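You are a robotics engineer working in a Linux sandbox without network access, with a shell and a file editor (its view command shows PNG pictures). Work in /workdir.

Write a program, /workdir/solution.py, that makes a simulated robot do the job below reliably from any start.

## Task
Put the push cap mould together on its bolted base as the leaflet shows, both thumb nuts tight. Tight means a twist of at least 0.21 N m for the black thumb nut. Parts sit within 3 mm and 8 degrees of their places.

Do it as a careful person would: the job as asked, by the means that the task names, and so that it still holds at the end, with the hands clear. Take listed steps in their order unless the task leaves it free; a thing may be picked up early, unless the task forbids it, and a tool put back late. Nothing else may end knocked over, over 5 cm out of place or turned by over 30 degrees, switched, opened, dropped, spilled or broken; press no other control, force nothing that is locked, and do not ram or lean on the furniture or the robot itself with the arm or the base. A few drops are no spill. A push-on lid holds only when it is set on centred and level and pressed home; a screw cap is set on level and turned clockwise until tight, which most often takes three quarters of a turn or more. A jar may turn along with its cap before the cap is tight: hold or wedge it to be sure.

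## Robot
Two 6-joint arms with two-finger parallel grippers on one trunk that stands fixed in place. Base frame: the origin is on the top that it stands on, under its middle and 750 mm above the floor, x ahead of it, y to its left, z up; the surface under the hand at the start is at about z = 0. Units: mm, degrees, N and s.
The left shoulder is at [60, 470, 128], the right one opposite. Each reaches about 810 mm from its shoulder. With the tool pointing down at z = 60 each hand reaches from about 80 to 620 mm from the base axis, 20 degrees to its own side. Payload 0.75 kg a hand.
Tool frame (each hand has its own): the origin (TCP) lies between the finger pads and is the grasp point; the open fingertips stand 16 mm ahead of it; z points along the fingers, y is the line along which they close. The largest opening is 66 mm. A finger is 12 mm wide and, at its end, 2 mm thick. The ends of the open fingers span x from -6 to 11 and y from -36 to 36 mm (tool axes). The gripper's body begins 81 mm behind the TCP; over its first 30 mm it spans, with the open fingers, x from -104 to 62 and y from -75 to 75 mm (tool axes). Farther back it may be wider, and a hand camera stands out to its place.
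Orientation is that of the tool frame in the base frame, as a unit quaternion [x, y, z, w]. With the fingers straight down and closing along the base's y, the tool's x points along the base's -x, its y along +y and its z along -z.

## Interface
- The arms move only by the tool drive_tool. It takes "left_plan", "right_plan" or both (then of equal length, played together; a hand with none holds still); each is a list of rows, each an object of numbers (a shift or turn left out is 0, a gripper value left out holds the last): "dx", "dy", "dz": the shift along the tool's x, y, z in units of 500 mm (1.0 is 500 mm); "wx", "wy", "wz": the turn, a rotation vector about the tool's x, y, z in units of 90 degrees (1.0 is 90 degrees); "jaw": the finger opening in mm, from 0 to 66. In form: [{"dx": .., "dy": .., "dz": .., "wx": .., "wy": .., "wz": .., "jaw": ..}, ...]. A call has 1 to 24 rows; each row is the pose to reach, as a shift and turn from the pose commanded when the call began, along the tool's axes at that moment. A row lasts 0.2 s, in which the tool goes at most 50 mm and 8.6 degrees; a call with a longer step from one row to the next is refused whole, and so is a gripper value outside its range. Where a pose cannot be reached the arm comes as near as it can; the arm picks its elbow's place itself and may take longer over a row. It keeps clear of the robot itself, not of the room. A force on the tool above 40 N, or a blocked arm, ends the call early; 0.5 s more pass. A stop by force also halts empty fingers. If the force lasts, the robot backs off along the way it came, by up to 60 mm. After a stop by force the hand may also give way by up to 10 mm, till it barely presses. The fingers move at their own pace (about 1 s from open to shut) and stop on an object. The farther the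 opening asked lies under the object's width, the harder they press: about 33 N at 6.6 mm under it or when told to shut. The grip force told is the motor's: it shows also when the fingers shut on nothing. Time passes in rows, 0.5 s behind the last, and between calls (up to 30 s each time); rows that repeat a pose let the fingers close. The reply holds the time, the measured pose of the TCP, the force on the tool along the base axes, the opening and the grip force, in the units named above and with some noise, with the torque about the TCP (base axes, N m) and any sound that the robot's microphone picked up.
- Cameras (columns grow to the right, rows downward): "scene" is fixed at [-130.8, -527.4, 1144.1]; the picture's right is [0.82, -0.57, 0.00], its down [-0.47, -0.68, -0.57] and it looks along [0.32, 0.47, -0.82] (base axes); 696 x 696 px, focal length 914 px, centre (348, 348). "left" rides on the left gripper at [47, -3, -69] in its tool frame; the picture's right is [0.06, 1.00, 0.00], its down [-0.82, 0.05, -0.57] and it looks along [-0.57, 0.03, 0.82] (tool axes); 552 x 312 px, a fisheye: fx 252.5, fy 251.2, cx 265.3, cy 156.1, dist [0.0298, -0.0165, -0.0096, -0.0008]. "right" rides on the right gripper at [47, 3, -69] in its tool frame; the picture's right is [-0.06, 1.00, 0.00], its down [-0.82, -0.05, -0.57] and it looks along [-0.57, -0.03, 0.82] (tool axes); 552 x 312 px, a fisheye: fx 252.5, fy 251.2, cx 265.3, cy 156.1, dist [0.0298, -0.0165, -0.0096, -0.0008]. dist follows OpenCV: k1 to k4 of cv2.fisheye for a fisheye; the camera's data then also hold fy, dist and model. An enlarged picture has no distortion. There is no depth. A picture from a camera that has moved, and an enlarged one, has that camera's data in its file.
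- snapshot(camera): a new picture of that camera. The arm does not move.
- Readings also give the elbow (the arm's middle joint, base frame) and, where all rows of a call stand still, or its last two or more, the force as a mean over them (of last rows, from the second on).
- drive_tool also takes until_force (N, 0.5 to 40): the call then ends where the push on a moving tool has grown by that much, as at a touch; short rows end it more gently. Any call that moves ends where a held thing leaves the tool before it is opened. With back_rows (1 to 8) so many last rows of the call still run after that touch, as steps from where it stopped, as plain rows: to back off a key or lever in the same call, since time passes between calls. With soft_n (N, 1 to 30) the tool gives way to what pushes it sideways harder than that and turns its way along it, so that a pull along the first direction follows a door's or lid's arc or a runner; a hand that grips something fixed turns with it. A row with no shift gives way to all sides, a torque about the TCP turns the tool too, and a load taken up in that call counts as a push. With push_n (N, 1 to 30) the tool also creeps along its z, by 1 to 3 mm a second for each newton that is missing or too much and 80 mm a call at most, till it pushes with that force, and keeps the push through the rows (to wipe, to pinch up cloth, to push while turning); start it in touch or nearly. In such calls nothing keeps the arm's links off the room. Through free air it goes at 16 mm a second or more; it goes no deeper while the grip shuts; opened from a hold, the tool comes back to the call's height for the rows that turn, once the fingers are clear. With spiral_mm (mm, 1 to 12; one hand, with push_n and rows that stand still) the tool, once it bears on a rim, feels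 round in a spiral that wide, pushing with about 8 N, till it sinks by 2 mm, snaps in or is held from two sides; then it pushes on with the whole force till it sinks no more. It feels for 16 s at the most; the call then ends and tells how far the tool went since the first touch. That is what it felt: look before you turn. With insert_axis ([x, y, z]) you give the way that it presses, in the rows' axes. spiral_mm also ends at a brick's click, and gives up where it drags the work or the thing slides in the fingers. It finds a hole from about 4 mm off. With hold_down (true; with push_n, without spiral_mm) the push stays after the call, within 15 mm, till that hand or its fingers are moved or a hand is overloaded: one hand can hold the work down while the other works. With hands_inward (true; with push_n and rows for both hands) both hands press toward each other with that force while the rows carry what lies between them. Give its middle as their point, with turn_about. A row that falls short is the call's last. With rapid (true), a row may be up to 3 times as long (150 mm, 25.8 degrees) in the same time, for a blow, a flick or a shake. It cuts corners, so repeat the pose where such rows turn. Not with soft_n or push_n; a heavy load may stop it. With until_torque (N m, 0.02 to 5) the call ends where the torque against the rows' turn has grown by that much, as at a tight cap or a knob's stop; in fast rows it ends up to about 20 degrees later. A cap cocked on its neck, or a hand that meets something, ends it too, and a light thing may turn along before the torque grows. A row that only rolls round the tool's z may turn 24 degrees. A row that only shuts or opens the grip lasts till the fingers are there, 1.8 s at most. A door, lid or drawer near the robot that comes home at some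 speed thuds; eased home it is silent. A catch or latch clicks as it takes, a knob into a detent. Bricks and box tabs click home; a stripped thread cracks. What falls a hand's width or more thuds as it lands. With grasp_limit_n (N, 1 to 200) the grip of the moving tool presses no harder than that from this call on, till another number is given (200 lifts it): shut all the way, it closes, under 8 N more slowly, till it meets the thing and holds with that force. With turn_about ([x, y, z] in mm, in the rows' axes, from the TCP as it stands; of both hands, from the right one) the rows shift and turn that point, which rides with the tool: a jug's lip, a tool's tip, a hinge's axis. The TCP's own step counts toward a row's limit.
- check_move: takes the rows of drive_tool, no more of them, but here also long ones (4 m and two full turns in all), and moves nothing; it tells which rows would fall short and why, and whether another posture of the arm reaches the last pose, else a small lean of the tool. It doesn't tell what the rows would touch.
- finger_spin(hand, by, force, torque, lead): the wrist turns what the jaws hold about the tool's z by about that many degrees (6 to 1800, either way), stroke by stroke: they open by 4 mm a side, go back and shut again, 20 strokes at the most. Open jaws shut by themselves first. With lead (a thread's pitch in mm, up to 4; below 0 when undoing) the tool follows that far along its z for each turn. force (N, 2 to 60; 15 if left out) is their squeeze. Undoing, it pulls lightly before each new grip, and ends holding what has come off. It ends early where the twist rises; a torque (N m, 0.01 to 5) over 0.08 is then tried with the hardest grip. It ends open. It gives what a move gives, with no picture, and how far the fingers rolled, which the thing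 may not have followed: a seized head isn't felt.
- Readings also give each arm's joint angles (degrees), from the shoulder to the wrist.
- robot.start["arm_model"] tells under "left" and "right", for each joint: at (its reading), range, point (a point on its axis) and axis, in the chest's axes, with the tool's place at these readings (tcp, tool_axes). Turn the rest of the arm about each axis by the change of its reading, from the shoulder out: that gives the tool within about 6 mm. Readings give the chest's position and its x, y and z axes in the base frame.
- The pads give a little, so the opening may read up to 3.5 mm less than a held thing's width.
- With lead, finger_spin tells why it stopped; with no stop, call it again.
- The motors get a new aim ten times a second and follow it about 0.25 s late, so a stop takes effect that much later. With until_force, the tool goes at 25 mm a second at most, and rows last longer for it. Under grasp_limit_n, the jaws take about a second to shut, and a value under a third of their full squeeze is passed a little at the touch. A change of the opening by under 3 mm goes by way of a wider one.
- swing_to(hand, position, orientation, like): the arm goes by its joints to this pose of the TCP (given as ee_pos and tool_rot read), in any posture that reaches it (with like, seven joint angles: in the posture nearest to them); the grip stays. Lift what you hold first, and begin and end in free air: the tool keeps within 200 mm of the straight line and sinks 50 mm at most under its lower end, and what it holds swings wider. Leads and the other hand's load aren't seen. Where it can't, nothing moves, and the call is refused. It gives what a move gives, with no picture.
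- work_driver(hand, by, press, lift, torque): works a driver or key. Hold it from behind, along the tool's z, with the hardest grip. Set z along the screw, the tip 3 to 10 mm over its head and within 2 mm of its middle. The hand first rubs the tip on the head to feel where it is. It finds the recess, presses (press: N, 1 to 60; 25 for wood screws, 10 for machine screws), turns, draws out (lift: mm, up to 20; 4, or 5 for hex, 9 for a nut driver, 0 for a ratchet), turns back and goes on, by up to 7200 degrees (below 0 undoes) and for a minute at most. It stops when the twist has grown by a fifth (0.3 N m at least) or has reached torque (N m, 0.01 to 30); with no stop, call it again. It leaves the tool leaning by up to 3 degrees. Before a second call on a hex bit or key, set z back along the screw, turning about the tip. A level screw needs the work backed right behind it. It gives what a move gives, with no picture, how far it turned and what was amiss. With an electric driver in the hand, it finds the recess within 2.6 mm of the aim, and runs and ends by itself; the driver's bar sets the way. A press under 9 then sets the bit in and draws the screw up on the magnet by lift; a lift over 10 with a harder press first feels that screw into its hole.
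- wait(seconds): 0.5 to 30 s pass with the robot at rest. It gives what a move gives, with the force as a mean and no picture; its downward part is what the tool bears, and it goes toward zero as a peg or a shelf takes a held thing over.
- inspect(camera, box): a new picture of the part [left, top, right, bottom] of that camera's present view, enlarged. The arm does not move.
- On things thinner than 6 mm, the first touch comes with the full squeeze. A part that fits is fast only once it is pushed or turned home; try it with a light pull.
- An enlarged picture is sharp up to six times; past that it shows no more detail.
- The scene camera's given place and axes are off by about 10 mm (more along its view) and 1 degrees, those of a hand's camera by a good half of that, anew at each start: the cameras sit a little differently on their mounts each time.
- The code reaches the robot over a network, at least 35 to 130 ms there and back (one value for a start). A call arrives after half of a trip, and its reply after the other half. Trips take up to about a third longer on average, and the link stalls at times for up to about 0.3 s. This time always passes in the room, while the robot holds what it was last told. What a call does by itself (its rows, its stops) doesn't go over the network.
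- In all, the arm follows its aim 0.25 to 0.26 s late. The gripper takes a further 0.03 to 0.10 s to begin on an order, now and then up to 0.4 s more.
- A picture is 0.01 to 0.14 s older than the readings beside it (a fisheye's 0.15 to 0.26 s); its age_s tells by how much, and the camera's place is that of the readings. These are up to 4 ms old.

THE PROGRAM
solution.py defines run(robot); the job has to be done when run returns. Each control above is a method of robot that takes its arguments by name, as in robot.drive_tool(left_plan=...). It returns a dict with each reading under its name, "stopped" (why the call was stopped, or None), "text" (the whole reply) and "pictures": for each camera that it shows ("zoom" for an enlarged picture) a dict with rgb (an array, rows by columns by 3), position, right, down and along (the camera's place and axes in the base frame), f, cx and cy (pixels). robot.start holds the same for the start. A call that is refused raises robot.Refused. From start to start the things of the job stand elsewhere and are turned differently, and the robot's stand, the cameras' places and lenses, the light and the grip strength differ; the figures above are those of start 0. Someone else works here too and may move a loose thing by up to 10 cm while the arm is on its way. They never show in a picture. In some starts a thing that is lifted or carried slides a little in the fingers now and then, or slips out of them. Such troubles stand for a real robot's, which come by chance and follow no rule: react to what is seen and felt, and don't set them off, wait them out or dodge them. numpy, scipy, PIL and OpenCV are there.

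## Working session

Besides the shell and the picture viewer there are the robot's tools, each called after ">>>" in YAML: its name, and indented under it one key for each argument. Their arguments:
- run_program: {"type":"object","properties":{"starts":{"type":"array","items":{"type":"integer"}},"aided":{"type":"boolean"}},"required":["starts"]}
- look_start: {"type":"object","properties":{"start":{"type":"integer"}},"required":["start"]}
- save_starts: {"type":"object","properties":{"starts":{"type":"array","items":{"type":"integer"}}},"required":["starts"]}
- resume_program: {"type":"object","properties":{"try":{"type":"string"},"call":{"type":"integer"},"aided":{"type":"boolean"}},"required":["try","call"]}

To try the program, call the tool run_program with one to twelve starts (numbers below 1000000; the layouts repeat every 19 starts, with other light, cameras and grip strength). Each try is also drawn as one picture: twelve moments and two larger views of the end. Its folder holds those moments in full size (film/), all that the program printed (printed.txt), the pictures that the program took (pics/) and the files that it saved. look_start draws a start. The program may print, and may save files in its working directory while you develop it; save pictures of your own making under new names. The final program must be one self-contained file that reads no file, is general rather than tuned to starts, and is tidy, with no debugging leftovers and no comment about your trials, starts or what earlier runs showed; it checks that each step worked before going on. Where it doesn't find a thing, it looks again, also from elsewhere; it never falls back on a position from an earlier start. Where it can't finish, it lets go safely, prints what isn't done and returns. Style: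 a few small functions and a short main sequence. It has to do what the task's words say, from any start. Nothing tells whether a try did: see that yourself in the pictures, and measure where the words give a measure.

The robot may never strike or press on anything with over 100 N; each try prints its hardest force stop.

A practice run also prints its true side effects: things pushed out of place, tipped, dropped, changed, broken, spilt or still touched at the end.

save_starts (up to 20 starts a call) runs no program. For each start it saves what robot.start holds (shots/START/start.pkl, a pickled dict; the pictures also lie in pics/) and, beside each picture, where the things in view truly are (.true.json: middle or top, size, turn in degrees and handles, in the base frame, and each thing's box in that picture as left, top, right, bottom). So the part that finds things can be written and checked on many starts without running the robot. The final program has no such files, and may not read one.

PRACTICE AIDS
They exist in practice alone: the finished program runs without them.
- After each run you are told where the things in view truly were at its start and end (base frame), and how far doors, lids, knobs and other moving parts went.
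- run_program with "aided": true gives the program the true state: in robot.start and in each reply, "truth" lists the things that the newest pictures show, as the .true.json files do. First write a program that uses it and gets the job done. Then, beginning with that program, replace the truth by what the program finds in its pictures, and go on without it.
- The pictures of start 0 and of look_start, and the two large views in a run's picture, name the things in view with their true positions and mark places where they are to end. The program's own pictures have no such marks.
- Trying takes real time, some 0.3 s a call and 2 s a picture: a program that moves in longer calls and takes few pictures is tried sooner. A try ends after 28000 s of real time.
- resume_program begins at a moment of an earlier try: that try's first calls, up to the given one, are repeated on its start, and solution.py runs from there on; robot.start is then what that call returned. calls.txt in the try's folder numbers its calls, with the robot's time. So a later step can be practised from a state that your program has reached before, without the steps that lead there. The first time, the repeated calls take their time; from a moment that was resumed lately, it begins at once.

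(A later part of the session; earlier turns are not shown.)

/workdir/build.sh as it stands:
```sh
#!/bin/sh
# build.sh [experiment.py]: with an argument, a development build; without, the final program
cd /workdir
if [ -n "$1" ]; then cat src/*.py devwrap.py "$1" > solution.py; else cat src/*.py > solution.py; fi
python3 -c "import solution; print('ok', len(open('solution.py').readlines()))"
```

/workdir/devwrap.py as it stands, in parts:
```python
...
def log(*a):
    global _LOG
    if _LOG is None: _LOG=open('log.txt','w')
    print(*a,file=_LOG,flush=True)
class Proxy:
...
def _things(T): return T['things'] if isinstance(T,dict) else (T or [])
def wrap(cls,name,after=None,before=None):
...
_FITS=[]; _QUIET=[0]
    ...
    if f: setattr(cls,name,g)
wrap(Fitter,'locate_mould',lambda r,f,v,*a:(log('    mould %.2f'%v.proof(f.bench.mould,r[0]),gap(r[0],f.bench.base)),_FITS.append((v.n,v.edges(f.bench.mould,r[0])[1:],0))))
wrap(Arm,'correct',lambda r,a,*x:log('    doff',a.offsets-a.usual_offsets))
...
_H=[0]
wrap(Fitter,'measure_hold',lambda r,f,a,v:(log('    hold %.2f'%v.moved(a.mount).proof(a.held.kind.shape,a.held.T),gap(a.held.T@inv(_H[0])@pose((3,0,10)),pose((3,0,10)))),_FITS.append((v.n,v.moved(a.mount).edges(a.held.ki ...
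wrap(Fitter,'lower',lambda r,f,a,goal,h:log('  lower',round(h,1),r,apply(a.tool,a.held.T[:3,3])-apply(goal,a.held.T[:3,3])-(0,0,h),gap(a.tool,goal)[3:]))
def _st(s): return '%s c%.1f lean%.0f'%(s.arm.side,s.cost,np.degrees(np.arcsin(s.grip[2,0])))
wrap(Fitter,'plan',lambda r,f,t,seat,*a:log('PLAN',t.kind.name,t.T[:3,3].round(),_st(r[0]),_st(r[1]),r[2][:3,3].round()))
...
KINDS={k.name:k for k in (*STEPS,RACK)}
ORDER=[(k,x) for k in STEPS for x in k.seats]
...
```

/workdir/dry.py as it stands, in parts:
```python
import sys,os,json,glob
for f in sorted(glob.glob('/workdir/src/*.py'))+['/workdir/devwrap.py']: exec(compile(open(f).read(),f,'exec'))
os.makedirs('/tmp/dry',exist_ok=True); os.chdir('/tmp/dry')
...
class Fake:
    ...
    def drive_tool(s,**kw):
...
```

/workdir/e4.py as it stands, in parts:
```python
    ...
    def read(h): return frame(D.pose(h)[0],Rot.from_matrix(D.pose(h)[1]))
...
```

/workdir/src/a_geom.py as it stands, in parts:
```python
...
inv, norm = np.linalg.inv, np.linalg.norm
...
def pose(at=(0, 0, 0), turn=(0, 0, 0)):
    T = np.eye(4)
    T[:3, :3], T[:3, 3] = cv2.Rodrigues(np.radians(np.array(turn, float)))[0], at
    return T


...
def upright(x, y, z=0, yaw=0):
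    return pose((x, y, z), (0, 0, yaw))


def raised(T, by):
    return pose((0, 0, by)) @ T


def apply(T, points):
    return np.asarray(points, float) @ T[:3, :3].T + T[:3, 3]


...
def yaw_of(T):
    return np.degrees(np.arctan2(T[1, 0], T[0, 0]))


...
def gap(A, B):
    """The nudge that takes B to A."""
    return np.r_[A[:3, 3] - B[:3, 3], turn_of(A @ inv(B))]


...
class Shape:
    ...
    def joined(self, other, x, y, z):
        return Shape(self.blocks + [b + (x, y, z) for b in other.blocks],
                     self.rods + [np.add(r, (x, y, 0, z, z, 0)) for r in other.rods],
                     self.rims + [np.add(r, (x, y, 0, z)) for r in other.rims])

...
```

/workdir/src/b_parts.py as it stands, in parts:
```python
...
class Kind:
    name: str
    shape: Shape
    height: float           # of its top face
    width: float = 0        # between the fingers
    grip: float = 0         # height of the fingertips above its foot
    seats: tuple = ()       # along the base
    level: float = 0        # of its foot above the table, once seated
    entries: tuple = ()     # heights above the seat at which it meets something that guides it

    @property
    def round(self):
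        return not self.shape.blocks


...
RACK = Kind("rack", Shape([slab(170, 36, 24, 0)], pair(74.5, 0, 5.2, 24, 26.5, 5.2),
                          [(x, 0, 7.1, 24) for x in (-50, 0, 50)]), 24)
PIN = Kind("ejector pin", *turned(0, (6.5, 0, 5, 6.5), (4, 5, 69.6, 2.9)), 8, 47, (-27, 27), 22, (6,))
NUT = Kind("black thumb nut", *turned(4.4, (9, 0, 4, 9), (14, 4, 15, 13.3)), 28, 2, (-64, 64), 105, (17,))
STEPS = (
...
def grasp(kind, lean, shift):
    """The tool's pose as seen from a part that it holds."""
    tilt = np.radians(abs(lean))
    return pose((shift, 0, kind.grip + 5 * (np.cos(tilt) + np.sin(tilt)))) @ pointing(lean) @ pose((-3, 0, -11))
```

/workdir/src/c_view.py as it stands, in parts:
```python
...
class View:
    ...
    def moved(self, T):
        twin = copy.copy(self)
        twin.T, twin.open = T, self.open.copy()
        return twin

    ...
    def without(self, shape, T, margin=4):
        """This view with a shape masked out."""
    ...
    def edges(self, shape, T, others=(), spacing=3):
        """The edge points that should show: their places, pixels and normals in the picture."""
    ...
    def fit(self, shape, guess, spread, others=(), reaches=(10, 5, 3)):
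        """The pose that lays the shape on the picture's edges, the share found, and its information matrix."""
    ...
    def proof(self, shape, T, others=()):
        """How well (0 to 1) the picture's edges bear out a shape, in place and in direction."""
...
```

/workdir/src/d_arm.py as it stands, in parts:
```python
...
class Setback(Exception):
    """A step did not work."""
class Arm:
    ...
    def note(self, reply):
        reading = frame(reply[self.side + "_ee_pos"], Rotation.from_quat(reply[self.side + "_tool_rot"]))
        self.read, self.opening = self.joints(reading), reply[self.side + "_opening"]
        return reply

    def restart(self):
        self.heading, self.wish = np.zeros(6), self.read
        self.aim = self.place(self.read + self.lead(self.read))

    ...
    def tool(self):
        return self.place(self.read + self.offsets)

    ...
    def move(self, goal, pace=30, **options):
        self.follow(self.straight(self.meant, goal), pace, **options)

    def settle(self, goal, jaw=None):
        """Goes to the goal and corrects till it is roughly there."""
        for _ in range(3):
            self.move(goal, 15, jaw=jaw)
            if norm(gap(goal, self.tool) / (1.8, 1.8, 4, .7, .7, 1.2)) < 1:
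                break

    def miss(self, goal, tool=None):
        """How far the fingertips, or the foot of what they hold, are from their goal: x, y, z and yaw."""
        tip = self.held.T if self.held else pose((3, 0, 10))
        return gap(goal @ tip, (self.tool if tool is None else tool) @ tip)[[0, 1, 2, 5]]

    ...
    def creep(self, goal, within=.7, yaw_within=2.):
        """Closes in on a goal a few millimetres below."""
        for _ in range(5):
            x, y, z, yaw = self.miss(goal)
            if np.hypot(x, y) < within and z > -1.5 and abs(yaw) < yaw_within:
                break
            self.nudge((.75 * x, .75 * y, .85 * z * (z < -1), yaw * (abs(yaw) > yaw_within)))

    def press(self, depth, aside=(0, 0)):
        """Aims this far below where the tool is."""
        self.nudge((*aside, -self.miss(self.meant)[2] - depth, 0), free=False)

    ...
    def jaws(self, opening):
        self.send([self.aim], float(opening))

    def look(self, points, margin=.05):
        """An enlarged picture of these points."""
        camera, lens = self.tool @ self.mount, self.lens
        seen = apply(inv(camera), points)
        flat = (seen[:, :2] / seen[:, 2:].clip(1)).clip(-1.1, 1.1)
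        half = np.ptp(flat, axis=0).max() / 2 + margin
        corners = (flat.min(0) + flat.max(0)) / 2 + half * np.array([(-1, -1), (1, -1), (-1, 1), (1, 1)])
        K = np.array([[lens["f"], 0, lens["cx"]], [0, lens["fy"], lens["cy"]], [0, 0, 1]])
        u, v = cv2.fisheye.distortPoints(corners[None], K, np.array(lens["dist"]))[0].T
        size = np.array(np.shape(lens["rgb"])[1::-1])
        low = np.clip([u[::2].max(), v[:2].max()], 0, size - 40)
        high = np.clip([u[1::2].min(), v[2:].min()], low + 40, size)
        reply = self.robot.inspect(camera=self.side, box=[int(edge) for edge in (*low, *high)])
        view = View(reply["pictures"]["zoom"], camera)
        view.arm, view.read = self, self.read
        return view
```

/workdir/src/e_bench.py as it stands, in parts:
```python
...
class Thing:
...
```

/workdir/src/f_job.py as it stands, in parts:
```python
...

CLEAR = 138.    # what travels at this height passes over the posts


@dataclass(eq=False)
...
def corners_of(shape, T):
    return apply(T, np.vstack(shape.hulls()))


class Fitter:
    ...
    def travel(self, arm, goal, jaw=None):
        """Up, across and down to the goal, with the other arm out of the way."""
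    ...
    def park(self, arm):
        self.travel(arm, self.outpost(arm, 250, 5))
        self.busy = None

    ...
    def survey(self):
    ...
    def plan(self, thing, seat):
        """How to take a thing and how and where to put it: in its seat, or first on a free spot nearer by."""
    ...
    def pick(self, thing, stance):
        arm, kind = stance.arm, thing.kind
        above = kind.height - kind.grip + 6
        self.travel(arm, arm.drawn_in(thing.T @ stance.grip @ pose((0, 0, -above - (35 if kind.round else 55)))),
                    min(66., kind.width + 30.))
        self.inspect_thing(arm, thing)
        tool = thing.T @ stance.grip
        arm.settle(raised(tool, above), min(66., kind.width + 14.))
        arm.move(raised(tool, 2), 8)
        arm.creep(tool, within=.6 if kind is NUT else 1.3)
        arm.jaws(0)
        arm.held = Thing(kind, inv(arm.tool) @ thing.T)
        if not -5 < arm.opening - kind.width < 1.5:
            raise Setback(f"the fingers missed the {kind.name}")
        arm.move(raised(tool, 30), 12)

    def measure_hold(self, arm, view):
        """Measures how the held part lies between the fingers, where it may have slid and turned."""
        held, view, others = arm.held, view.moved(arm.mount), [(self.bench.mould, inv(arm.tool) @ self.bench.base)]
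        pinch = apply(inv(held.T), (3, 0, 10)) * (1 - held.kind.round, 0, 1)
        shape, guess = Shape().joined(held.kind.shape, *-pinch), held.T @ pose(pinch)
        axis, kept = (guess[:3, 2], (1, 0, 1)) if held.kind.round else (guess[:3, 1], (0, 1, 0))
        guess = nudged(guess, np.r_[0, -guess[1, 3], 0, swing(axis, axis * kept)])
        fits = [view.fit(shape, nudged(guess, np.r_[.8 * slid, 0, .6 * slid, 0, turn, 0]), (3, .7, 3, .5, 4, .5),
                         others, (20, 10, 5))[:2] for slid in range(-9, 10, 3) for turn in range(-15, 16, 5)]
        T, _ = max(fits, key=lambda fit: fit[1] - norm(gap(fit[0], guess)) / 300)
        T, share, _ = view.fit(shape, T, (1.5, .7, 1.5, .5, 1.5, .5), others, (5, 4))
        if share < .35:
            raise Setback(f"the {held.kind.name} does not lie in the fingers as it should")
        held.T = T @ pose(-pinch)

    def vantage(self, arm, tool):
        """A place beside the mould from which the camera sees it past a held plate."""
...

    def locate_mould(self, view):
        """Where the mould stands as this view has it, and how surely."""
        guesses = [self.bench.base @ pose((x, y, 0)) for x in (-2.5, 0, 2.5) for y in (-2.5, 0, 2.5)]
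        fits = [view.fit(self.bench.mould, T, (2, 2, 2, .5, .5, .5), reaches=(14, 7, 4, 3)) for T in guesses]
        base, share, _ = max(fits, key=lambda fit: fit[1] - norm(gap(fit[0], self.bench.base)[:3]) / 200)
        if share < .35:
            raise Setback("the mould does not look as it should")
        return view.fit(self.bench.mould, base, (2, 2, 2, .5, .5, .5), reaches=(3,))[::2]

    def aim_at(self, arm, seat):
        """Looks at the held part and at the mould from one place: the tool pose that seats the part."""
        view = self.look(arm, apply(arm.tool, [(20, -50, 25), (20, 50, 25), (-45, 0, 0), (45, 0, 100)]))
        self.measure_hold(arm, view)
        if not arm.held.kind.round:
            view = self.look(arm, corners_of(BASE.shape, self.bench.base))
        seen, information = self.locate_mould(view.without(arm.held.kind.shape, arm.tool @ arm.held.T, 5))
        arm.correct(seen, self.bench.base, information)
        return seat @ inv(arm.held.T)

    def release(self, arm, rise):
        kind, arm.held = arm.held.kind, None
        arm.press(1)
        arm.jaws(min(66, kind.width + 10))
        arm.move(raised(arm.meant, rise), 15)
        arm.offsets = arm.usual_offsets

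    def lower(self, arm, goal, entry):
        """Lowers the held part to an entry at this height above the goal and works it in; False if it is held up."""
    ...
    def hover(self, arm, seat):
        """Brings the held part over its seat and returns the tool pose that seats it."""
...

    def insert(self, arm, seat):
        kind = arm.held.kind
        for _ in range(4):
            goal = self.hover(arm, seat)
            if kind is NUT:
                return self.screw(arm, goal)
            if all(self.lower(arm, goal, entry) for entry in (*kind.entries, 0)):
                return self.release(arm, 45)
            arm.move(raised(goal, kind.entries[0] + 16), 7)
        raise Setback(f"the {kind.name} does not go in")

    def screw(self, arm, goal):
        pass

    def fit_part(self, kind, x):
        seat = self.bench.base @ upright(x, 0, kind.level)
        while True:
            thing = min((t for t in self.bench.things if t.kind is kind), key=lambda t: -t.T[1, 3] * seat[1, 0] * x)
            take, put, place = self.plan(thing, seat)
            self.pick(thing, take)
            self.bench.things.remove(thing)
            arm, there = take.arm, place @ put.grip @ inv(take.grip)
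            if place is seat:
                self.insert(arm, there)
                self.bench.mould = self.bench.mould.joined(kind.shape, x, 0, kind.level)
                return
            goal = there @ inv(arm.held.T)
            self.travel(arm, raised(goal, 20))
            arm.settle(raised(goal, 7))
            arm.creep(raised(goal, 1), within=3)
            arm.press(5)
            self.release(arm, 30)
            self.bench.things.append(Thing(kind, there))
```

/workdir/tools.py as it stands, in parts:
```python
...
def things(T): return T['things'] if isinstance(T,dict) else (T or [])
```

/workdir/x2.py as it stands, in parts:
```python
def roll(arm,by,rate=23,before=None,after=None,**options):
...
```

>>> resume_program:
  try: "020_start26"
  call: 118
  aided: true

```text
start 26: the program ran to its end; ended at 356 s after 79 calls; force stops 0; side effects: none; picture: runs/021_start26/film.png
truly, at the start (base frame, mm): black ejector plate middle [151.0, 218.0, 6.0], turned 154.0 degrees; blue retainer plate middle [219.0, 382.0, 5.0], turned -148.0 degrees; silver core plate middle [439.0, 266.0, 8.0], turned 90.0 degrees; gold cavity plate middle [464.0, 12.0, 10.0], turned -82.0 degrees; ejector pin middle [480.0, -150.0, 39.0], turned -90.0 degrees; red buffer middle [470.0, 380.0, 11.0], turned 30.0 degrees; grey spacer middle [192.0, 41.0, 22.0], turned -179.0 degrees; copper core middle [222.0, -21.0, 11.0], turned 93.0 degrees; brass guide bush middle [207.0, -101.0, 13.0], turned -93.0 degrees; ejector pin middle [480.0, -200.0, 39.0], turned -90.0 degrees; red buffer middle [545.0, 313.0, 11.0], turned 21.0 degrees; grey spacer middle [459.0, -357.0, 22.0], turned 25.0 degrees; copper core middle [325.0, -168.0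, 11.0], turned 91.0 degrees; brass guide bush middle [341.0, -271.0, 13.0], turned -56.0 degrees; steel sprue bush middle [394.0, -200.0, 16.0], turned 39.0 degrees; black thumb nut middle [368.0, 96.0, 8.0], turned -88.0 degrees
truly, at the end (base frame, mm): black ejector plate middle [304.0, 50.0, 22.0], turned 90.0 degrees; blue retainer plate middle [219.0, 382.0, 5.0], turned -148.0 degrees; silver core plate middle [439.0, 266.0, 8.0], turned 90.0 degrees; gold cavity plate middle [464.0, 12.0, 10.0], turned -82.0 degrees; ejector pin middle [304.0, 77.0, 57.0], turned -59.0 degrees; red buffer middle [470.0, 380.0, 11.0], turned 30.0 degrees; grey spacer middle [192.0, 41.0, 22.0], turned -179.0 degrees; copper core middle [222.0, -21.0, 11.0], turned 93.0 degrees; brass guide bush middle [207.0, -101.0, 13.0], turned -93.0 degrees; ejector pin middle [305.0, 23.0, 57.0], turned -45.0 degrees; red buffer middle [545.0, 313.0, 11.0], turned 21.0 degrees; grey spacer middle [459.0, -357.0, 22.0], turned 25.0 degrees; copper core middle [325.0, -168.0, 11.0], turned 91.0 degrees; brass guide bush middle [341.0, -271.0, 13.0], turned -56.0 degrees; steel sprue bush middle [394.0, -200.0, 16.0], turned 39.0 degrees; black thumb nut middle [305.0, -14.0, 112.0], turned 166.0 degrees
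```

```bash
cd /workdir; sed -n '/hold/,$p' runs/021_start26/log.txt | sed 's/  */ /g;s/ F \[.*//' | cut -c1-300
```

```text
 hold 0.71 [-1.21 0.33 0.67 0.11 0.75 -0.01]
 mould 0.63 [ 0.86 -0.61 -0.38 -0. -0.22 0.13]
 doff [ 0.01 0.02 -0.09 0.18 0.07 0.13]
 #35 t256 r p15 [307.6 -11.6 130.5] err [-0. 1.8 0.5 0.1 0.1 -0. ]
 #36 t257 r p15 [308.2 -13.5 129.9] err [ 0.6 -0.2 -0.1 0.1 0.1 -0.1]
 #37 t259 r p7 [307.9 -15. 125.8] err [ 0.1 -1.5 0.9 -0.2 0. 0.2]
 #38 t260 r p7 [308.3 -14.2 124. ] err [ 0.5 -0.3 -0.3 -0.3 -0.1 0. ]
 #39 t261 r p7 [308. -12.1 123.6] err [ 0.1 1.4 -0.5 0.5 -0. -0. ]
 #40 t263 r p7 [308.5 -12.5 123.5] err [ 0.7 0.5 -0. 0.1 -0.2 0. ]
 #41 t264 r p7 [307.3 -13.7 123.7] err [-0.6 -0.5 0.2 -0.1 0.1 0. ]
 crept [-0.38 -0.33 -0.25] [-0.52 0.75 0.1 ]
 #42 t266 r p7 [308.3 -12.3 121.3] err [ 0.7 1. 4.3 0.7 -0.3 -0. ]
 #43 t267 r p7 [308.1 -13.4 118.8] err [ 0.9 0.7 2.5 0.6 -0.3 -0.2]
 lower 17 True [ 0.39 0.01 -3.16] [-0.74 0.89 -0.06]
low True
 #44 t268 r p7 [308.1 -13.2 115.5] err [ 1.2 0.9 3.7 0.7 -0.3 -0.2]
 #45 t270 r p7 [308.1 -12.7 111.6] err [ 1.5 1.5 3.1 0.8 -0.4 -0. ]
 #46 t271 r p7 [308.1 -12.7 111.5] err [ 1.8 1.9 6.9 1.1 -0.5 -0. ]
on [0.41 0.66 6.53 0.1 ] held [-0.6 -0. 19.5] [178.39 -23.59 -1.76]
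 #47 look f453 | black thumb [305.0, -14.0, 120.0] y166.0 t0
ROLL 141 t273 lag 0.83 at 139.2 [308. -14. 130.2] o 26.0 33.0 Tz -0.16 [-3.9, -9.6, 2.8]
 #49 look f453 | black thumb [305.0, -14.0, 119.0] y25.0 t0
ROLL -279 t278 lag -0.04 at -139.1 [307.6 -13.5 123.3] o 25.1 9.7 Tz 0.12 [-3.5, -3.8, -0.2]
ROLL 280 t281 lag 0.89 at 139.9 [308. -15. 122.2] o 24.8 8.1 Tz -0.17 [-1.5, -4.4, -0.6]
 #52 look f453 | black thumb [305.0, -14.0, 118.0] y114.0 t0
ROLL -280 t286 lag -0.10 at -139.0 [306.8 -13.7 122.8] o 25.5 9.5 Tz 0.12 [2.8, 4.9, 2.8]
ROLL 280 t289 lag 0.64 at 140.3 [308. -14.6 121.7] o 25.1 8.4 Tz -0.11 [2.0, 1.6, 2.2]
ROLL -280 t293 lag -0.03 at -139.3 [307.3 -13.6 120.4] o 25.2 8.7 Tz 0.14 [3.2, 5.5, 0.2]
ROLL 280 t297 lag 0.78 at 139.9 [307.8 -12.6 120.2] o 24.6 8.2 Tz -0.13 [3.1, 5.7, -0.5]
ROLL -280 t302 lag -0.26 at -139.0 [306.5 -14. 119.5] o 25.6 9.9 Tz 0.15 [6.7, 14.3, 4.0]
ROLL 280 t306 lag 0.79 at 140.0 [308. -13.3 119.2] o 24.7 7.5 Tz -0.15 [7.2, 12.2, 2.4]
 #59 look f453 | black thumb [305.0, -14.0, 116.0] y25.0 t0
ROLL -280 t311 lag -0.32 at -138.9 [305.7 -14.2 119.4] o 24.7 9.3 Tz 0.08 [4.6, 10.3, 2.4]
ROLL 280 t316 lag 0.87 at 139.9 [308.3 -14.4 119. ] o 25.5 7.6 Tz -0.13 [1.7, 1.1, 0.4]
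ROLL -280 t320 lag -0.17 at -139.0 [306.2 -13.8 119. ] o 25.3 9.1 Tz 0.18 [2.7, 6.7, -0.6]
ROLL 280 t324 lag 0.58 at 140.3 [308.2 -14.3 118.2] o 24.9 8.2 Tz -0.15 [2.5, 3.7, 0.3]
ROLL -280 t329 lag -0.27 at -139.1 [307.2 -13.6 118.2] o 25.5 9.2 Tz 0.13 [-2.4, -4.4, 0.3]
ROLL 280 t333 lag 0.81 at 139.8 [308.2 -14.4 116.9] o 24.8 8.5 Tz -0.11 [-0.9, -1.3, -0.3]
 #66 look f453 | black thumb [305.0, -14.0, 113.0] y-69.0 t0
ROLL -280 t338 lag -0.13 at -139.1 [307.2 -13.8 117.2] o 25.6 12.9 Tz 0.19 [5.8, 9.6, 0.2]
 #68 drive_tool TEXT stopped in row 13 (right hand): the held thing left the tool; the commanded pose is now the measured one
ROLL 280 t344 lag 2.49 at 138.3 [308.1 -13.6 116.8] o 25.9 4.5 Tz 0.19 [3.0, 3.3, 2.0]
 #69 look f453 | black thumb [305.0, -14.0, 112.0] y168.0 t0
ROLL -138 t347 lag 0.53 at -0.5 [307. -14.8 116. ] o 24.9 33.3 Tz 0.07 [-4.2, -9.0, 0.2]
ROLL 2 t348 lag 1.93 at -0.4 [307. -14.8 116. ] o 24.9 33.0 Tz -0.44 [4.6, 2.8, 2.3]
ROLL 2 t349 lag 1.73 at 1.3 [306.9 -14.8 116. ] o 24.9 33.1 Tz -0.44 [-5.3, -14.5, -0.1]
ROLL 2 t349 lag 2.66 at 1.8 [306.9 -14.8 116. ] o 24.9 33.2 Tz -0.96 [4.1, 2.3, 1.7]
ROLL 2 t350 lag 2.80 at 3.2 [307. -14.6 115.9] o 24.8 32.8 Tz -1.04 [-2.1, -10.9, -0.4]
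ROLL 2 t351 lag 2.95 at 4.6 [307.1 -14.4 115.9] o 24.9 33.3 Tz -0.98 [2.6, -2.8, -0.4]
 #76 look f453 | black thumb [305.0, -14.0, 112.0] y166.0 t0
 #77 t352 r p7 [307.1 -14.4 115.8] err [-1. -0.8 0.9 -0.2 0. 2.4]
 #78 jaws 38 -> 37.8 0.1 [306.8 -14.3 115.8]
 #79 t356 r p15 [304.5 -13.4 157.9] err [-3.6 0.2 -2. -0. 0.4 1.2]
END real 114 cpu 4
```

```bash
cd /workdir && python3 - <<'E'
p='src/b_parts.py'; s=open(p).read()
s=s.replace('''it meets something that guides it
''','''it meets something that guides it
    thread: float = 0       # the last stretch to its seat, which it goes by being turned
''')
s=s.replace("28, 2, (-64, 64), 105, (17,))","28, 2, (-64, 64), 105, (10,), 7.5)")
open(p,'w').write(s)

p='src/d_arm.py'; s=open(p).read()
s=s.replace('''    def look(self, points''','''    def roll(self, by, first=None, last=None, **options):
        """Turns the hand about its axis, with openings to take first and last; returns the twist against it."""
        rows = [{"wz": angle / 90} for angle in np.linspace(0, by, int(abs(by) / 23) + 2)[1:].tolist()]
        if first is not None:
            rows = [{"jaw": first}, *rows, rows[-1], {**rows[-1], "jaw": last}]
        reply = self.note(self.robot.drive_tool(**{self.side + "_plan": rows}, **options))
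        self.aim, self.wish = self.aim @ upright(0, 0, 0, by), self.wish + (0, 0, 0, 0, 0, by)
        if reply["stopped"]:
            self.restart()
        return np.inf if reply["stopped"] else -np.dot(reply[self.side + "_torque"], self.aim[:3, 2])

    def look(self, points''')
open(p,'w').write(s)

p='src/f_job.py'; s=open(p).read()
s=s.replace('''        view = self.look(arm, apply(arm.tool, [(20, -50, 25), (20, 50, 25), (-45, 0, 0), (45, 0, 100)]))
        self.measure_hold(arm, view)
''','''        view = self.measure_hold(arm)
''')
s=s.replace('''    def measure_hold(self, arm, view):''','''    def measure_hold(self, arm):''')
s=s.replace('''        held, view, others = arm.held, view.moved(arm.mount), [(self.bench.mould, inv(arm.tool) @ self.bench.base)]
''','''        picture = self.look(arm, apply(arm.tool, [(20, -50, 25), (20, 50, 25), (-45, 0, 0), (45, 0, 100)]))
        held, view, others = arm.held, picture.moved(arm.mount), [(self.bench.mould, inv(arm.tool) @ self.bench.base)]
''')
s=s.replace('''        held.T = T @ pose(-pinch)
''','''        held.T = T @ pose(-pinch)
        return picture
''')
s=s.replace("arm.jaws(min(66, kind.width + 10))","arm.jaws(min(66, kind.width + 14))")
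s=s.replace("arm.creep(tool, within=.6 if kind is NUT else 1.3)","arm.creep(tool, within=1.3)")
a=s.index("    def insert(self")
s=s[:a]+'''    def insert(self, arm, seat):
        """Seats the held part; where it is held up or has slid in the fingers, lifts it and aims again."""
        kind = arm.held.kind
        for _ in range(5):
            goal = self.hover(arm, seat)
            if all(self.lower(arm, goal, entry) for entry in (*kind.entries, 0)):
                self.measure_hold(arm)
                if arm.miss(seat @ inv(arm.held.T))[2] > -2.5:
                    return
            arm.move(raised(goal, kind.entries[0] + 16), 7)
        raise Setback(f"the {kind.name} does not go in")

    def tighten(self, arm):
        """With the hardest grip, turns on by degrees; True once the nut holds against that."""
        arm.roll(-arm.read[5], 38, 0)
        return any(TIGHT < arm.roll(by) < np.inf for by in (1.2, .7, .7, .7, .7, 1, 1, 1.5, 2, 3))

    def screw(self, arm, seat):
        """Runs the held nut down its thread, stroke by stroke, till it is tight."""
        middle, arm.held = seat @ grasp(NUT, 0, -3), None
        for _ in range(20):
            stuck = arm.roll(140 - arm.read[5], until_torque=.25) > TIGHT
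            there = middle @ upright(0, 0, 0, yaw_of(inv(middle) @ arm.tool))
            if stuck or norm(gap(raised(there, 3), arm.tool)[:3] / (2, 2, 4)) > 1:
                arm.jaws(38)
                arm.settle(raised(there, 4))
            if stuck and self.tighten(arm):
                return
            arm.roll(-140 - arm.read[5], 36, 22)
        raise Setback("the thumb nut does not get tight")

    def confirm(self, arm, kind, seat):
        """Looks whether a part sits in its seat."""
        view = self.look(arm, corners_of(kind.shape, seat), .3)
        mould = self.bench.mould.joined(kind.shape, *apply(inv(self.bench.base), seat[:3, 3]))
        base = self.locate_mould(view, mould)[0]
        seat, others = base @ inv(self.bench.base) @ seat, [(self.bench.mould, base)]
        T = view.fit(kind.shape, seat, (1, 1, 1, .5, .5, .5), others)[0]
        return norm(gap(T, seat)[:3]) < 2.5 and view.proof(kind.shape, T, others) > .35

    def set_down(self, arm, there):
        kind = arm.held.kind
        self.travel(arm, raised(there @ inv(arm.held.T), 25))
        self.measure_hold(arm)
        goal = there @ inv(arm.held.T)
        arm.settle(raised(goal, 7))
        for depth in (8, 5):
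            arm.press(depth)
        self.release(arm, kind, 30)
        self.bench.things.append(Thing(kind, there))

    def fit_part(self, kind, x):
        seat = self.bench.base @ upright(x, 0, kind.level)
        while True:
            thing = min((t for t in self.bench.things if t.kind is kind), key=lambda t: -t.T[1, 3] * seat[1, 0] * x)
            take, put, place = self.plan(thing, seat)
            self.pick(thing, take)
            self.bench.things.remove(thing)
            arm, there = take.arm, place @ put.grip @ inv(take.grip)
            if place is not seat:
                self.set_down(arm, there)
                continue
            self.insert(arm, raised(there, kind.thread))
            if kind.thread:
                self.screw(arm, there)
            self.release(arm, kind, 45)
            self.confirm(arm, kind, seat)
            arm.offsets = arm.usual_offsets
            self.bench.mould = self.bench.mould.joined(kind.shape, x, 0, kind.level)
            return
'''
s=s.replace('''    def release(self, arm, rise):
        kind, arm.held = arm.held.kind, None
''','''    def release(self, arm, kind, rise):
        arm.held = None
''').replace('''        arm.move(raised(arm.meant, rise), 15)
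        arm.offsets = arm.usual_offsets
''','''        arm.move(raised(arm.tool, rise), 15)
''')
s=s.replace("def locate_mould(self, view):","def locate_mould(self, view, mould):").replace("view.fit(self.bench.mould, T, (2, 2, 2","view.fit(mould, T, (2, 2, 2").replace("return view.fit(self.bench.mould, base,","return view.fit(mould, base,")
s=s.replace('''        seen, information = self.locate_mould(view.without(arm.held.kind.shape, arm.tool @ arm.held.T, 5))''','''        view = view.without(arm.held.kind.shape, arm.tool @ arm.held.T, 5)
        seen, information = self.locate_mould(view, self.bench.mould)''')
s=s.replace('''passes over the posts
''','''passes over the posts
TIGHT = .55     # N m as read: the 0.21 asked for, the wrist's own friction and a margin
''')
open(p,'w').write(s)

p='devwrap.py'; s=open(p).read()
s=s.replace("wrap(Fitter,'measure_hold',lambda r,f,a,v:","wrap(Fitter,'measure_hold',lambda v,f,a:").replace("lambda f,a,v:_H","lambda f,a:_H")
s=s.replace("lambda r,f,v,*a:(log('    mould %.2f'%v.proof(f.bench.mould,r[0]),gap(r[0],f.bench.base)),_FITS.append((v.n,v.edges(f.bench.mould,r[0])[1:],0)))","lambda r,f,v,m:(log('    mould %.2f'%v.proof(m,r[0]),gap(r[0],f.bench.base)),_FITS.append((v.n,v.edges(m,r[0])[1:],0)))")
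s=s.replace("def _st(s)","wrap(Arm,'roll',lambda r,a,by,*x,**k:log('  #%d roll %.1f -> %.2f'%(Proxy.it.n,by,r),a.tool[:3,3].round(1),a.opening,Proxy.it.last[a.side+'_grip_force']))\nwrap(Fitter,'confirm',lambda r,*a:log('  CONFIRM',r))\ndef _st(s)")
open(p,'w').write(s)
E
cat > x1.py <<'E'
Fitter.take_stock=truth_stock
def refind(f,robot):
    for a in f.arms:
        if a.held or a.opening<40: a.held=None; a.jaws(66)
        a.offsets=a.usual_offsets
    if f.busy: f.park(f.busy)
    T=_things(robot.snapshot(camera='scene').get('truth')); log('TRUTH',[(t['name'],t['centre'],t['tilt']) for t in T if t['tilt']>3])
    f.bench.things=[t for t in f.bench.things if t.kind in(RACK,NUT)]+[Thing(KINDS[t['name']],upright(*t['centre'][:2],t['foot_top_z'][0],0 if KINDS[t['name']].round else t['yaw'])) for t in T if t['name'] in KINDS and t['name']!=NUT.name and t['foot_top_z'][0]<6 and t['tilt']<8]
@guarded
def run(robot):
    f=Fitter(robot); f.survey()
    for k,x in ORDER:
        for attempt in range(3):
            try: f.fit_part(k,x); break
            except Setback as e:
                log('SETBACK',e); print(e)
                if attempt==2 or f.busy.held and 'stopped' not in str(e): raise
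                refind(f,robot)
    f.park(f.busy)
E
./build.sh x1.py; sed -n 1,60p dry.py
```

```text
ok 1164
import sys,os,json,glob
for f in sorted(glob.glob('/workdir/src/*.py'))+['/workdir/devwrap.py']: exec(compile(open(f).read(),f,'exec'))
os.makedirs('/tmp/dry',exist_ok=True); os.chdir('/tmp/dry')
def layout(s):
    T={}
    for f in glob.glob(f'/workdir/shots/{s}/pics/*.true.json'):
        for t in _things(json.load(open(f))): T[tuple(t['centre'])]=t
    return list(T.values())
OFF={4:(-100,0),5:(-50,0),9:(-150,-50),11:(0,50),13:(0,50),16:(-50,-50),18:(0,-100)}
class Fake:
    class Refused(Exception): pass
    def __init__(s,n):
        s.start=pickle.load(open(f'/workdir/shots/{n}/start.pkl','rb')); s.start['truth']=layout(n); s.r={k:v for k,v in s.start.items() if k!='pictures'}; s.r['text']=''
        s.a={h:Arm(s,h) for h in('left','right')}
    def drive_tool(s,**kw):
        for h,a in s.a.items():
            if h+'_plan' not in kw: continue
            A=a.aim; assert len(kw[h+'_plan'])<=24
            for row in kw[h+'_plan']:
                x=np.array([row[k] for k in("dx","dy","dz","wx","wy","wz")]); T=A@pose(x[:3]*500,x[3:]*90); g=gap(T,a.aim)
                assert norm(g[:3])<50 and norm(g[3:])<8.6,g
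                a.aim=T; q=a.joints(T)
                if norm(a.wrist(T))>600 or abs(q[5])>174 or q[4]>126: print('LIMIT',q,norm(a.wrist(T)))
                c=q-a.lead(q)*1.2; a.read=np.clip(a.read,c-a.slack*1.2,c+a.slack*1.2); s.r['time_s']+=.2
                if 'jaw' in row: s.r[h+'_opening']=row['jaw'] or Fake.width-2
            T=a.place(a.read); s.r[h+'_ee_pos']=(T[:3,3]+np.random.randn(3)*.1).round(1); s.r[h+'_tool_rot']=Rotation.from_matrix(T[:3,:3]).as_quat().round(3)
        s.r['time_s']+=.6; return dict(s.r)
    def inspect(s,camera,box):
        assert 0<=box[0]<box[2]<=552 and 0<=box[1]<box[3]<=312; log('box',box)
        return dict(pictures=dict(zoom=dict(rgb=np.zeros((20,20,3),'u1'),f=400,cx=10,cy=10)))
View.fit=lambda v,s,g,*a,**k:(g,1,np.eye(6)); View.slide=lambda v,s,T,*a:T; View.proof=lambda *a:1
wrap(Fitter,'pick',before=lambda f,t,s:setattr(Fake,'width',t.kind.width))
def _plan(r,f,t,*a): print(t.kind.name.split()[-1][:3],r[0].arm.side[0]+'%d'%round(np.degrees(np.arcsin(r[0].grip[2,0]))),'%.1f/%.1f'%(r[0].cost,r[1].cost),'>'*bool(r[2][2,3]<5),end='; ')
wrap(Fitter,'plan',_plan)
if __name__=='__main__':
  for n in map(int,sys.argv[1:]):
    P=Proxy(Fake(n)); f=Fitter(P); o=np.array(OFF.get(n,(0,0))); b=f.bench; print('\nS',n,end=' ')
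    f.park(f.arms[1]); [f.sweep(a) for a in f.arms]; f.calibrate(upright(*(o+(305,50)),0,90))
    P.truth0=[t for t in P.truth0 if 'pin' not in t['name']]+[dict(name='ejector pin',centre=[480+o[0],y+o[1],39],foot_top_z=[4,73],yaw=0) for y in(-150,-200)]; P.calls=[]; truth_stock(f,[])
    g=b.ground[...,:2]-o; b.bright=b.covered=(g[...,0]>540)&(abs(g[...,1]-70)<210); b.bare=~b.bright&(g[...,0]>0)
    Fitter.screw=lambda f,arm,*a:f.release(arm,30)
    for k,x in ORDER:
        try:
            if any(t.kind is k for t in b.things): f.fit_part(k,x)
            else: b.mould=b.mould.joined(k.shape,x,0,k.level)
        except Setback as e: print('SETBACK',e)
    print('calls',P.n,'t',round(P.last['time_s']),'cpu',round(_time.process_time()))
```

```bash
cd /workdir && sed -i 's/until_torque=.25) > TIGHT/until_torque=.25) > .35/' src/f_job.py && ./build.sh x1.py
```

```text
ok 1164
```

>>> run_program:
  starts: [8,9,10,12,13,14]
  aided: true

```text
start 8: the program ran to its end; ended at 1088 s after 643 calls; force stops 0; side effects: mo bush1 is still touched; picture: runs/022_start8/film.png
truly, at the start (base frame, mm): black ejector plate middle [266.0, 279.0, 6.0], turned -41.0 degrees; blue retainer plate middle [343.0, 383.0, 5.0], turned -1.0 degrees; silver core plate middle [489.0, 311.0, 8.0], turned 88.0 degrees; gold cavity plate middle [458.0, 59.0, 10.0], turned -92.0 degrees; ejector pin middle [480.0, -150.0, 39.0], turned -90.0 degrees; red buffer middle [281.0, 192.0, 11.0], turned -43.0 degrees; grey spacer middle [416.0, -279.0, 22.0], turned 94.0 degrees; copper core middle [206.0, 17.0, 11.0], turned 102.0 degrees; brass guide bush middle [541.0, -207.0, 13.0], turned 147.0 degrees; ejector pin middle [480.0, -200.0, 39.0], turned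 -90.0 degrees; red buffer middle [424.0, 341.0, 11.0], turned 143.0 degrees; grey spacer middle [205.0, 80.0, 22.0], turned -39.0 degrees; copper core middle [249.0, -87.0, 11.0], turned -141.0 degrees; brass guide bush middle [343.0, -101.0, 13.0], turned -156.0 degrees; steel sprue bush middle [178.0, -250.0, 16.0], turned 140.0 degrees; black thumb nut middle [311.0, -317.0, 8.0], turned -136.0 degrees
truly, at the end (base frame, mm): black ejector plate middle [305.0, 50.0, 22.0], turned -90.0 degrees; blue retainer plate middle [305.0, 50.0, 33.0], turned -90.0 degrees; silver core plate middle [305.0, 50.0, 69.0], turned 90.0 degrees; gold cavity plate middle [305.0, 50.0, 87.0], turned -90.0 degrees; ejector pin middle [305.0, 77.0, 57.0], turned -59.0 degrees; red buffer middle [305.0, 23.0, 49.0], turned -72.0 degrees; grey spacer middle [305.0, -14.0, 38.0], turned 140.0 degrees; copper core middle [305.0, 77.0, 80.0], turned 115.0 degrees; brass guide bush middle [305.0, -14.0, 92.0], turned -135.0 degrees; grey spacer middle [305.0, 114.0, 38.0], turned -38.0 degrees; copper core middle [305.0, 23.0, 80.0], turned -124.0 degrees; brass guide bush middle [305.0, 115.0, 149.0], turned -128.0 degrees; steel sprue bush middle [178.0, -250.0, 16.0], turned 140.0 degrees; black thumb nut middle [311.0, -317.0, 8.0], turned -136.0 degrees; black thumb nut middle [416.0, -99.0, 8.0], turned -73.0 degrees; mould leaflet middle [647.0, 41.0, 133.0], turned -90.0 degrees
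the brass guide bush does not go in
ERR Setback('the brass guide bush does not go in')

start 9: the program ran to its end; ended at 254 s after 164 calls; force stops 0; side effects: none; picture: runs/022_start9/film.png
truly, at the start (base frame, mm): black ejector plate middle [208.0, 360.0, 6.0], turned 92.0 degrees; blue retainer plate middle [-56.0, 242.0, 5.0], turned 18.0 degrees; silver core plate middle [311.0, 283.0, 8.0], turned -111.0 degrees; gold cavity plate middle [324.0, 11.0, 10.0], turned 101.0 degrees; ejector pin middle [330.0, -200.0, 39.0], turned -90.0 degrees; red buffer middle [73.0, 27.0, 11.0], turned -96.0 degrees; grey spacer middle [13.0, -200.0, 22.0], turned -10.0 degrees; copper core middle [104.0, -334.0, 11.0], turned 58.0 degrees; brass guide bush middle [227.0, -381.0, 13.0], turned 47.0 degrees; ejector pin middle [330.0, -250.0, 39.0], turned -90.0 degrees; red buffer middle [191.0, 147.0, 11.0], turned 132.0 degrees; grey spacer middle [221.0, -141.0, 22.0], turned -164.0 degrees; copper core middle [63.0, -272.0, 11.0], turned 83.0 degrees; brass guide bush middle [164.0, -189.0, 13.0], turned -176.0 degrees; steel sprue bush middle [231.0, -264.0, 16.0], turned -58.0 degrees; black thumb nut middle [170.0, -347.0, 8.0], turned -12.0 degrees
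truly, at the end (base frame, mm): black ejector plate middle [155.0, 0.0, 22.0], turned 90.0 degrees; blue retainer plate middle [155.0, 0.0, 33.0], turned 91.0 degrees; silver core plate middle [311.0, 283.0, 8.0], turned -111.0 degrees; gold cavity plate middle [324.0, 11.0, 10.0], turned 101.0 degrees; ejector pin middle [155.0, 27.0, 57.0], turned -45.0 degrees; red buffer middle [73.0, 27.0, 11.0], turned -96.0 degrees; grey spacer middle [13.0, -200.0, 22.0], turned -10.0 degrees; copper core middle [104.0, -334.0, 11.0], turned 58.0 degrees; brass guide bush middle [227.0, -381.0, 13.0], turned 47.0 degrees; ejector pin middle [155.0, -27.0, 57.0], turned -90.0 degrees; red buffer middle [191.0, 147.0, 11.0], turned 132.0 degrees; grey spacer middle [221.0, -141.0, 22.0], turned -164.0 degrees; copper core middle [63.0, -272.0, 11.0], turned 83.0 degrees; brass guide bush middle [164.0, -189.0, 13.0], turned -176.0 degrees; steel sprue bush middle [231.0, -264.0, 16.0], turned -58.0 degrees; black thumb nut middle [170.0, -347.0, 8.0], turned -12.0 degrees
the fingers missed the red buffer
ERR Setback('the fingers missed the red buffer')

start 10: the program ran to its end; ended at 408 s after 240 calls; force stops 0; side effects: mo pin0 is still touched; mo pin1 does not stay where it was left; picture: runs/022_start10/film.png
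truly, at the start (base frame, mm): black ejector plate middle [524.0, 401.0, 6.0], turned 144.0 degrees; blue retainer plate middle [373.0, 272.0, 5.0], turned -94.0 degrees; silver core plate middle [172.0, 219.0, 8.0], turned 76.0 degrees; gold cavity plate middle [416.0, 111.0, 10.0], turned -110.0 degrees; ejector pin middle [480.0, -150.0, 39.0], turned -90.0 degrees; red buffer middle [153.0, 358.0, 11.0], turned -75.0 degrees; grey spacer middle [218.0, -277.0, 22.0], turned -107.0 degrees; copper core middle [168.0, -24.0, 11.0], turned 153.0 degrees; brass guide bush middle [406.0, -327.0, 13.0], turned 128.0 degrees; ejector pin middle [480.0, -200.0, 39.0], turned -90.0 degrees; red buffer middle [301.0, 446.0, 11.0], turned 140.0 degrees; grey spacer middle [574.0, -264.0, 22.0], turned -126.0 degrees; copper core middle [401.0, -259.0, 11.0], turned -67.0 degrees; brass guide bush middle [369.0, -87.0, 13.0], turned -41.0 degrees; steel sprue bush middle [154.0, -168.0, 16.0], turned -8.0 degrees; black thumb nut middle [176.0, 38.0, 8.0], turned 173.0 degrees
truly, at the end (base frame, mm): black ejector plate middle [305.0, 50.0, 22.0], turned 90.0 degrees; blue retainer plate middle [373.0, 272.0, 5.0], turned -94.0 degrees; silver core plate middle [172.0, 219.0, 8.0], turned 76.0 degrees; gold cavity plate middle [416.0, 111.0, 10.0], turned -110.0 degrees; ejector pin middle [302.0, 74.0, 71.0], turned -55.0 degrees; red buffer middle [153.0, 358.0, 11.0], turned -75.0 degrees; grey spacer middle [218.0, -277.0, 22.0], turned -107.0 degrees; copper core middle [168.0, -24.0, 11.0], turned 153.0 degrees; brass guide bush middle [406.0, -327.0, 13.0], turned 128.0 degrees; ejector pin middle [311.0, 48.0, 39.0], turned -175.0 degrees; red buffer middle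 [301.0, 446.0, 11.0], turned 140.0 degrees; grey spacer middle [574.0, -264.0, 22.0], turned -126.0 degrees; copper core middle [401.0, -259.0, 11.0], turned -67.0 degrees; brass guide bush middle [369.0, -87.0, 13.0], turned -41.0 degrees; steel sprue bush middle [154.0, -168.0, 16.0], turned -8.0 degrees; black thumb nut middle [176.0, 38.0, 8.0], turned 173.0 degrees
the ejector pin does not go in
ERR Setback('the ejector pin does not go in')

start 12: the program ran to its end; ended at 124 s after 78 calls; force stops 1, the hardest at 48 N; side effects: none; picture: runs/022_start12/film.png
truly, at the start (base frame, mm): black ejector plate middle [108.0, 324.0, 6.0], turned -115.0 degrees; blue retainer plate middle [396.0, 240.0, 5.0], turned -160.0 degrees; silver core plate middle [458.0, 421.0, 8.0], turned -149.0 degrees; gold cavity plate middle [456.0, 13.0, 10.0], turned -86.0 degrees; ejector pin middle [480.0, -150.0, 39.0], turned -90.0 degrees; red buffer middle [419.0, 123.0, 11.0], turned 15.0 degrees; grey spacer middle [430.0, -276.0, 22.0], turned 165.0 degrees; copper core middle [272.0, -292.0, 11.0], turned 99.0 degrees; brass guide bush middle [523.0, -340.0, 13.0], turned -21.0 degrees; ejector pin middle [480.0, -200.0, 39.0], turned -90.0 degrees; red buffer middle [390.0, 319.0, 11.0], turned -69.0 degrees; grey spacer middle [338.0, -149.0, 22.0], turned -103.0 degrees; copper core middle [252.0, -195.0, 11.0], turned 159.0 degrees; brass guide bush middle [151.0, -55.0, 13.0], turned 17.0 degrees; steel sprue bush middle [390.0, -377.0, 16.0], turned -120.0 degrees; black thumb nut middle [310.0, -226.0, 8.0], turned -153.0 degrees
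truly, at the end (base frame, mm): black ejector plate middle [304.0, 59.0, 39.0], turned -90.0 degrees; blue retainer plate middle [396.0, 240.0, 5.0], turned -160.0 degrees; silver core plate middle [458.0, 421.0, 8.0], turned -149.0 degrees; gold cavity plate middle [456.0, 13.0, 10.0], turned -86.0 degrees; ejector pin middle [480.0, -150.0, 39.0], turned -90.0 degrees; red buffer middle [419.0, 123.0, 11.0], turned 15.0 degrees; grey spacer middle [430.0, -276.0, 22.0], turned 165.0 degrees; copper core middle [272.0, -292.0, 11.0], turned 99.0 degrees; brass guide bush middle [523.0, -340.0, 13.0], turned -21.0 degrees; ejector pin middle [480.0, -200.0, 39.0], turned -90.0 degrees; red buffer middle [390.0, 319.0, 11.0], turned -69.0 degrees; grey spacer middle [338.0, -149.0, 22.0], turned -103.0 degrees; copper core middle [252.0, -195.0, 11.0], turned 159.0 degrees; brass guide bush middle [151.0, -55.0, 13.0], turned 17.0 degrees; steel sprue bush middle [390.0, -377.0, 16.0], turned -120.0 degrees; black thumb nut middle [310.0, -226.0, 8.0], turned -153.0 degrees
the left arm was stopped: stopped in row 2 (left hand): the force on the tool passed its limit at 48 N (the readings are from after the stop); the commanded pose is now the measured one
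ERR ValueError('min() iterable argument is empty')

start 13: the program ran to its end; ended at 248 s after 143 calls; force stops 0; side effects: mo ejector is still touched; picture: runs/022_start13/film.png
truly, at the start (base frame, mm): black ejector plate middle [231.0, 354.0, 6.0], turned 23.0 degrees; blue retainer plate middle [488.0, 265.0, 5.0], turned -97.0 degrees; silver core plate middle [462.0, 451.0, 8.0], turned -11.0 degrees; gold cavity plate middle [488.0, 87.0, 10.0], turned -90.0 degrees; ejector pin middle [480.0, -100.0, 39.0], turned -90.0 degrees; red buffer middle [240.0, 568.0, 11.0], turned -140.0 degrees; grey spacer middle [329.0, 275.0, 22.0], turned 80.0 degrees; copper core middle [339.0, -113.0, 11.0], turned -165.0 degrees; brass guide bush middle [347.0, -262.0, 13.0], turned -131.0 degrees; ejector pin middle [480.0, -150.0, 39.0], turned -90.0 degrees; red buffer middle [200.0, 160.0, 11.0], turned 110.0 degrees; grey spacer middle [428.0, 135.0, 22.0], turned 76.0 degrees; copper core middle [217.0, 17.0, 11.0], turned -4.0 degrees; brass guide bush middle [196.0, 88.0, 13.0], turned -11.0 degrees; steel sprue bush middle [355.0, -166.0, 16.0], turned 41.0 degrees; black thumb nut middle [318.0, -56.0, 8.0], turned -180.0 degrees
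truly, at the end (base frame, mm): black ejector plate middle [302.0, 98.0, 60.0], turned -90.0 degrees; blue retainer plate middle [488.0, 265.0, 5.0], turned -97.0 degrees; silver core plate middle [462.0, 451.0, 8.0], turned -11.0 degrees; gold cavity plate middle [488.0, 87.0, 10.0], turned -90.0 degrees; ejector pin middle [480.0, -100.0, 39.0], turned -90.0 degrees; red buffer middle [240.0, 568.0, 11.0], turned -140.0 degrees; grey spacer middle [329.0, 275.0, 22.0], turned 80.0 degrees; copper core middle [339.0, -113.0, 11.0], turned -165.0 degrees; brass guide bush middle [347.0, -262.0, 13.0], turned -131.0 degrees; ejector pin middle [480.0, -150.0, 39.0], turned -90.0 degrees; red buffer middle [200.0, 160.0, 11.0], turned 110.0 degrees; grey spacer middle [428.0, 135.0, 22.0], turned 76.0 degrees; copper core middle [217.0, 17.0, 11.0], turned -4.0 degrees; brass guide bush middle [196.0, 88.0, 13.0], turned -11.0 degrees; steel sprue bush middle [355.0, -166.0, 16.0], turned 41.0 degrees; black thumb nut middle [318.0, -56.0, 8.0], turned -180.0 degrees
the black ejector plate does not go in
ERR Setback('the black ejector plate does not go in')

start 14: the program ran to its end; ended at 939 s after 596 calls; force stops 0; side effects: mo bush1 is still touched; picture: runs/022_start14/film.png
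truly, at the start (base frame, mm): black ejector plate middle [72.0, 136.0, 6.0], turned -70.0 degrees; blue retainer plate middle [322.0, 443.0, 5.0], turned -145.0 degrees; silver core plate middle [477.0, 274.0, 8.0], turned -93.0 degrees; gold cavity plate middle [451.0, 90.0, 10.0], turned -58.0 degrees; ejector pin middle [480.0, -150.0, 39.0], turned -90.0 degrees; red buffer middle [269.0, 251.0, 11.0], turned 125.0 degrees; grey spacer middle [347.0, -88.0, 22.0], turned -74.0 degrees; copper core middle [452.0, -313.0, 11.0], turned -175.0 degrees; brass guide bush middle [401.0, -360.0, 13.0], turned -170.0 degrees; ejector pin middle [480.0, -200.0, 39.0], turned -90.0 degrees; red buffer middle [138.0, 341.0, 11.0], turned -159.0 degrees; grey spacer middle [296.0, -295.0, 22.0], turned -134.0 degrees; copper core middle [335.0, -218.0, 11.0], turned 168.0 degrees; brass guide bush middle [399.0, -46.0, 13.0], turned 97.0 degrees; steel sprue bush middle [360.0, -148.0, 16.0], turned 76.0 degrees; black thumb nut middle [271.0, -103.0, 8.0], turned -85.0 degrees
truly, at the end (base frame, mm): black ejector plate middle [305.0, 50.0, 22.0], turned -90.0 degrees; blue retainer plate middle [305.0, 50.0, 33.0], turned 90.0 degrees; silver core plate middle [305.0, 50.0, 69.0], turned -90.0 degrees; gold cavity plate middle [305.0, 50.0, 87.0], turned -90.0 degrees; red buffer middle [305.0, 24.0, 49.0], turned 91.0 degrees; grey spacer middle [305.0, 114.0, 38.0], turned -29.0 degrees; copper core middle [305.0, 24.0, 80.0], turned -124.0 degrees; brass guide bush middle [305.0, -14.0, 92.0], turned -125.0 degrees; red buffer middle [304.0, 78.0, 49.0], turned -159.0 degrees; grey spacer middle [305.0, -14.0, 38.0], turned -89.0 degrees; copper core middle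 [305.0, 78.0, 80.0], turned -177.0 degrees; brass guide bush middle [304.0, 115.0, 149.0], turned 167.0 degrees; steel sprue bush middle [360.0, -148.0, 16.0], turned 76.0 degrees; black thumb nut middle [271.0, -103.0, 8.0], turned -85.0 degrees; black thumb nut middle [215.0, -69.0, 8.0], turned 77.0 degrees; mould leaflet middle [639.0, 61.0, 133.0], turned -91.0 degrees
the brass guide bush does not go in
ERR Setback('the brass guide bush does not go in')
```

```bash
cd /workdir; for r in runs/022_*; do echo "== $r $(grep -c PART $r/log.txt) parts, $(grep -c 'rock' $r/log.txt) rocks, $(grep -c 'lower.*False' $r/log.txt) lowerF"; grep -E "SETBACK|END|CONFIRM False|TRUTH|Error" $r/log.txt | cut -c1-250; done
```

```text
== runs/022_start10 3 parts, 18 rocks, 9 lowerF
SETBACK the ejector pin does not go in
END real 310 cpu 19
== runs/022_start12 2 parts, 0 rocks, 0 lowerF
SETBACK the left arm was stopped: stopped in row 2 (left hand): the force on the tool passed its limit at 48 N (the readings are from after the stop); the commanded pose is now the measured one
TRUTH [('black ejector plate', [304.0, 59.0, 39.0], 20)]
ValueError: min() iterable argument is empty
END real 93 cpu 9
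== runs/022_start13 1 parts, 11 rocks, 5 lowerF
SETBACK the black ejector plate does not go in
END real 181 cpu 14
== runs/022_start14 14 parts, 12 rocks, 6 lowerF
SETBACK the brass guide bush does not go in
END real 1051 cpu 58
== runs/022_start8 14 parts, 17 rocks, 8 lowerF
SETBACK the brass guide bush does not go in
END real 1351 cpu 62
== runs/022_start9 5 parts, 0 rocks, 0 lowerF
SETBACK the fingers missed the red buffer
END real 183 cpu 17
```

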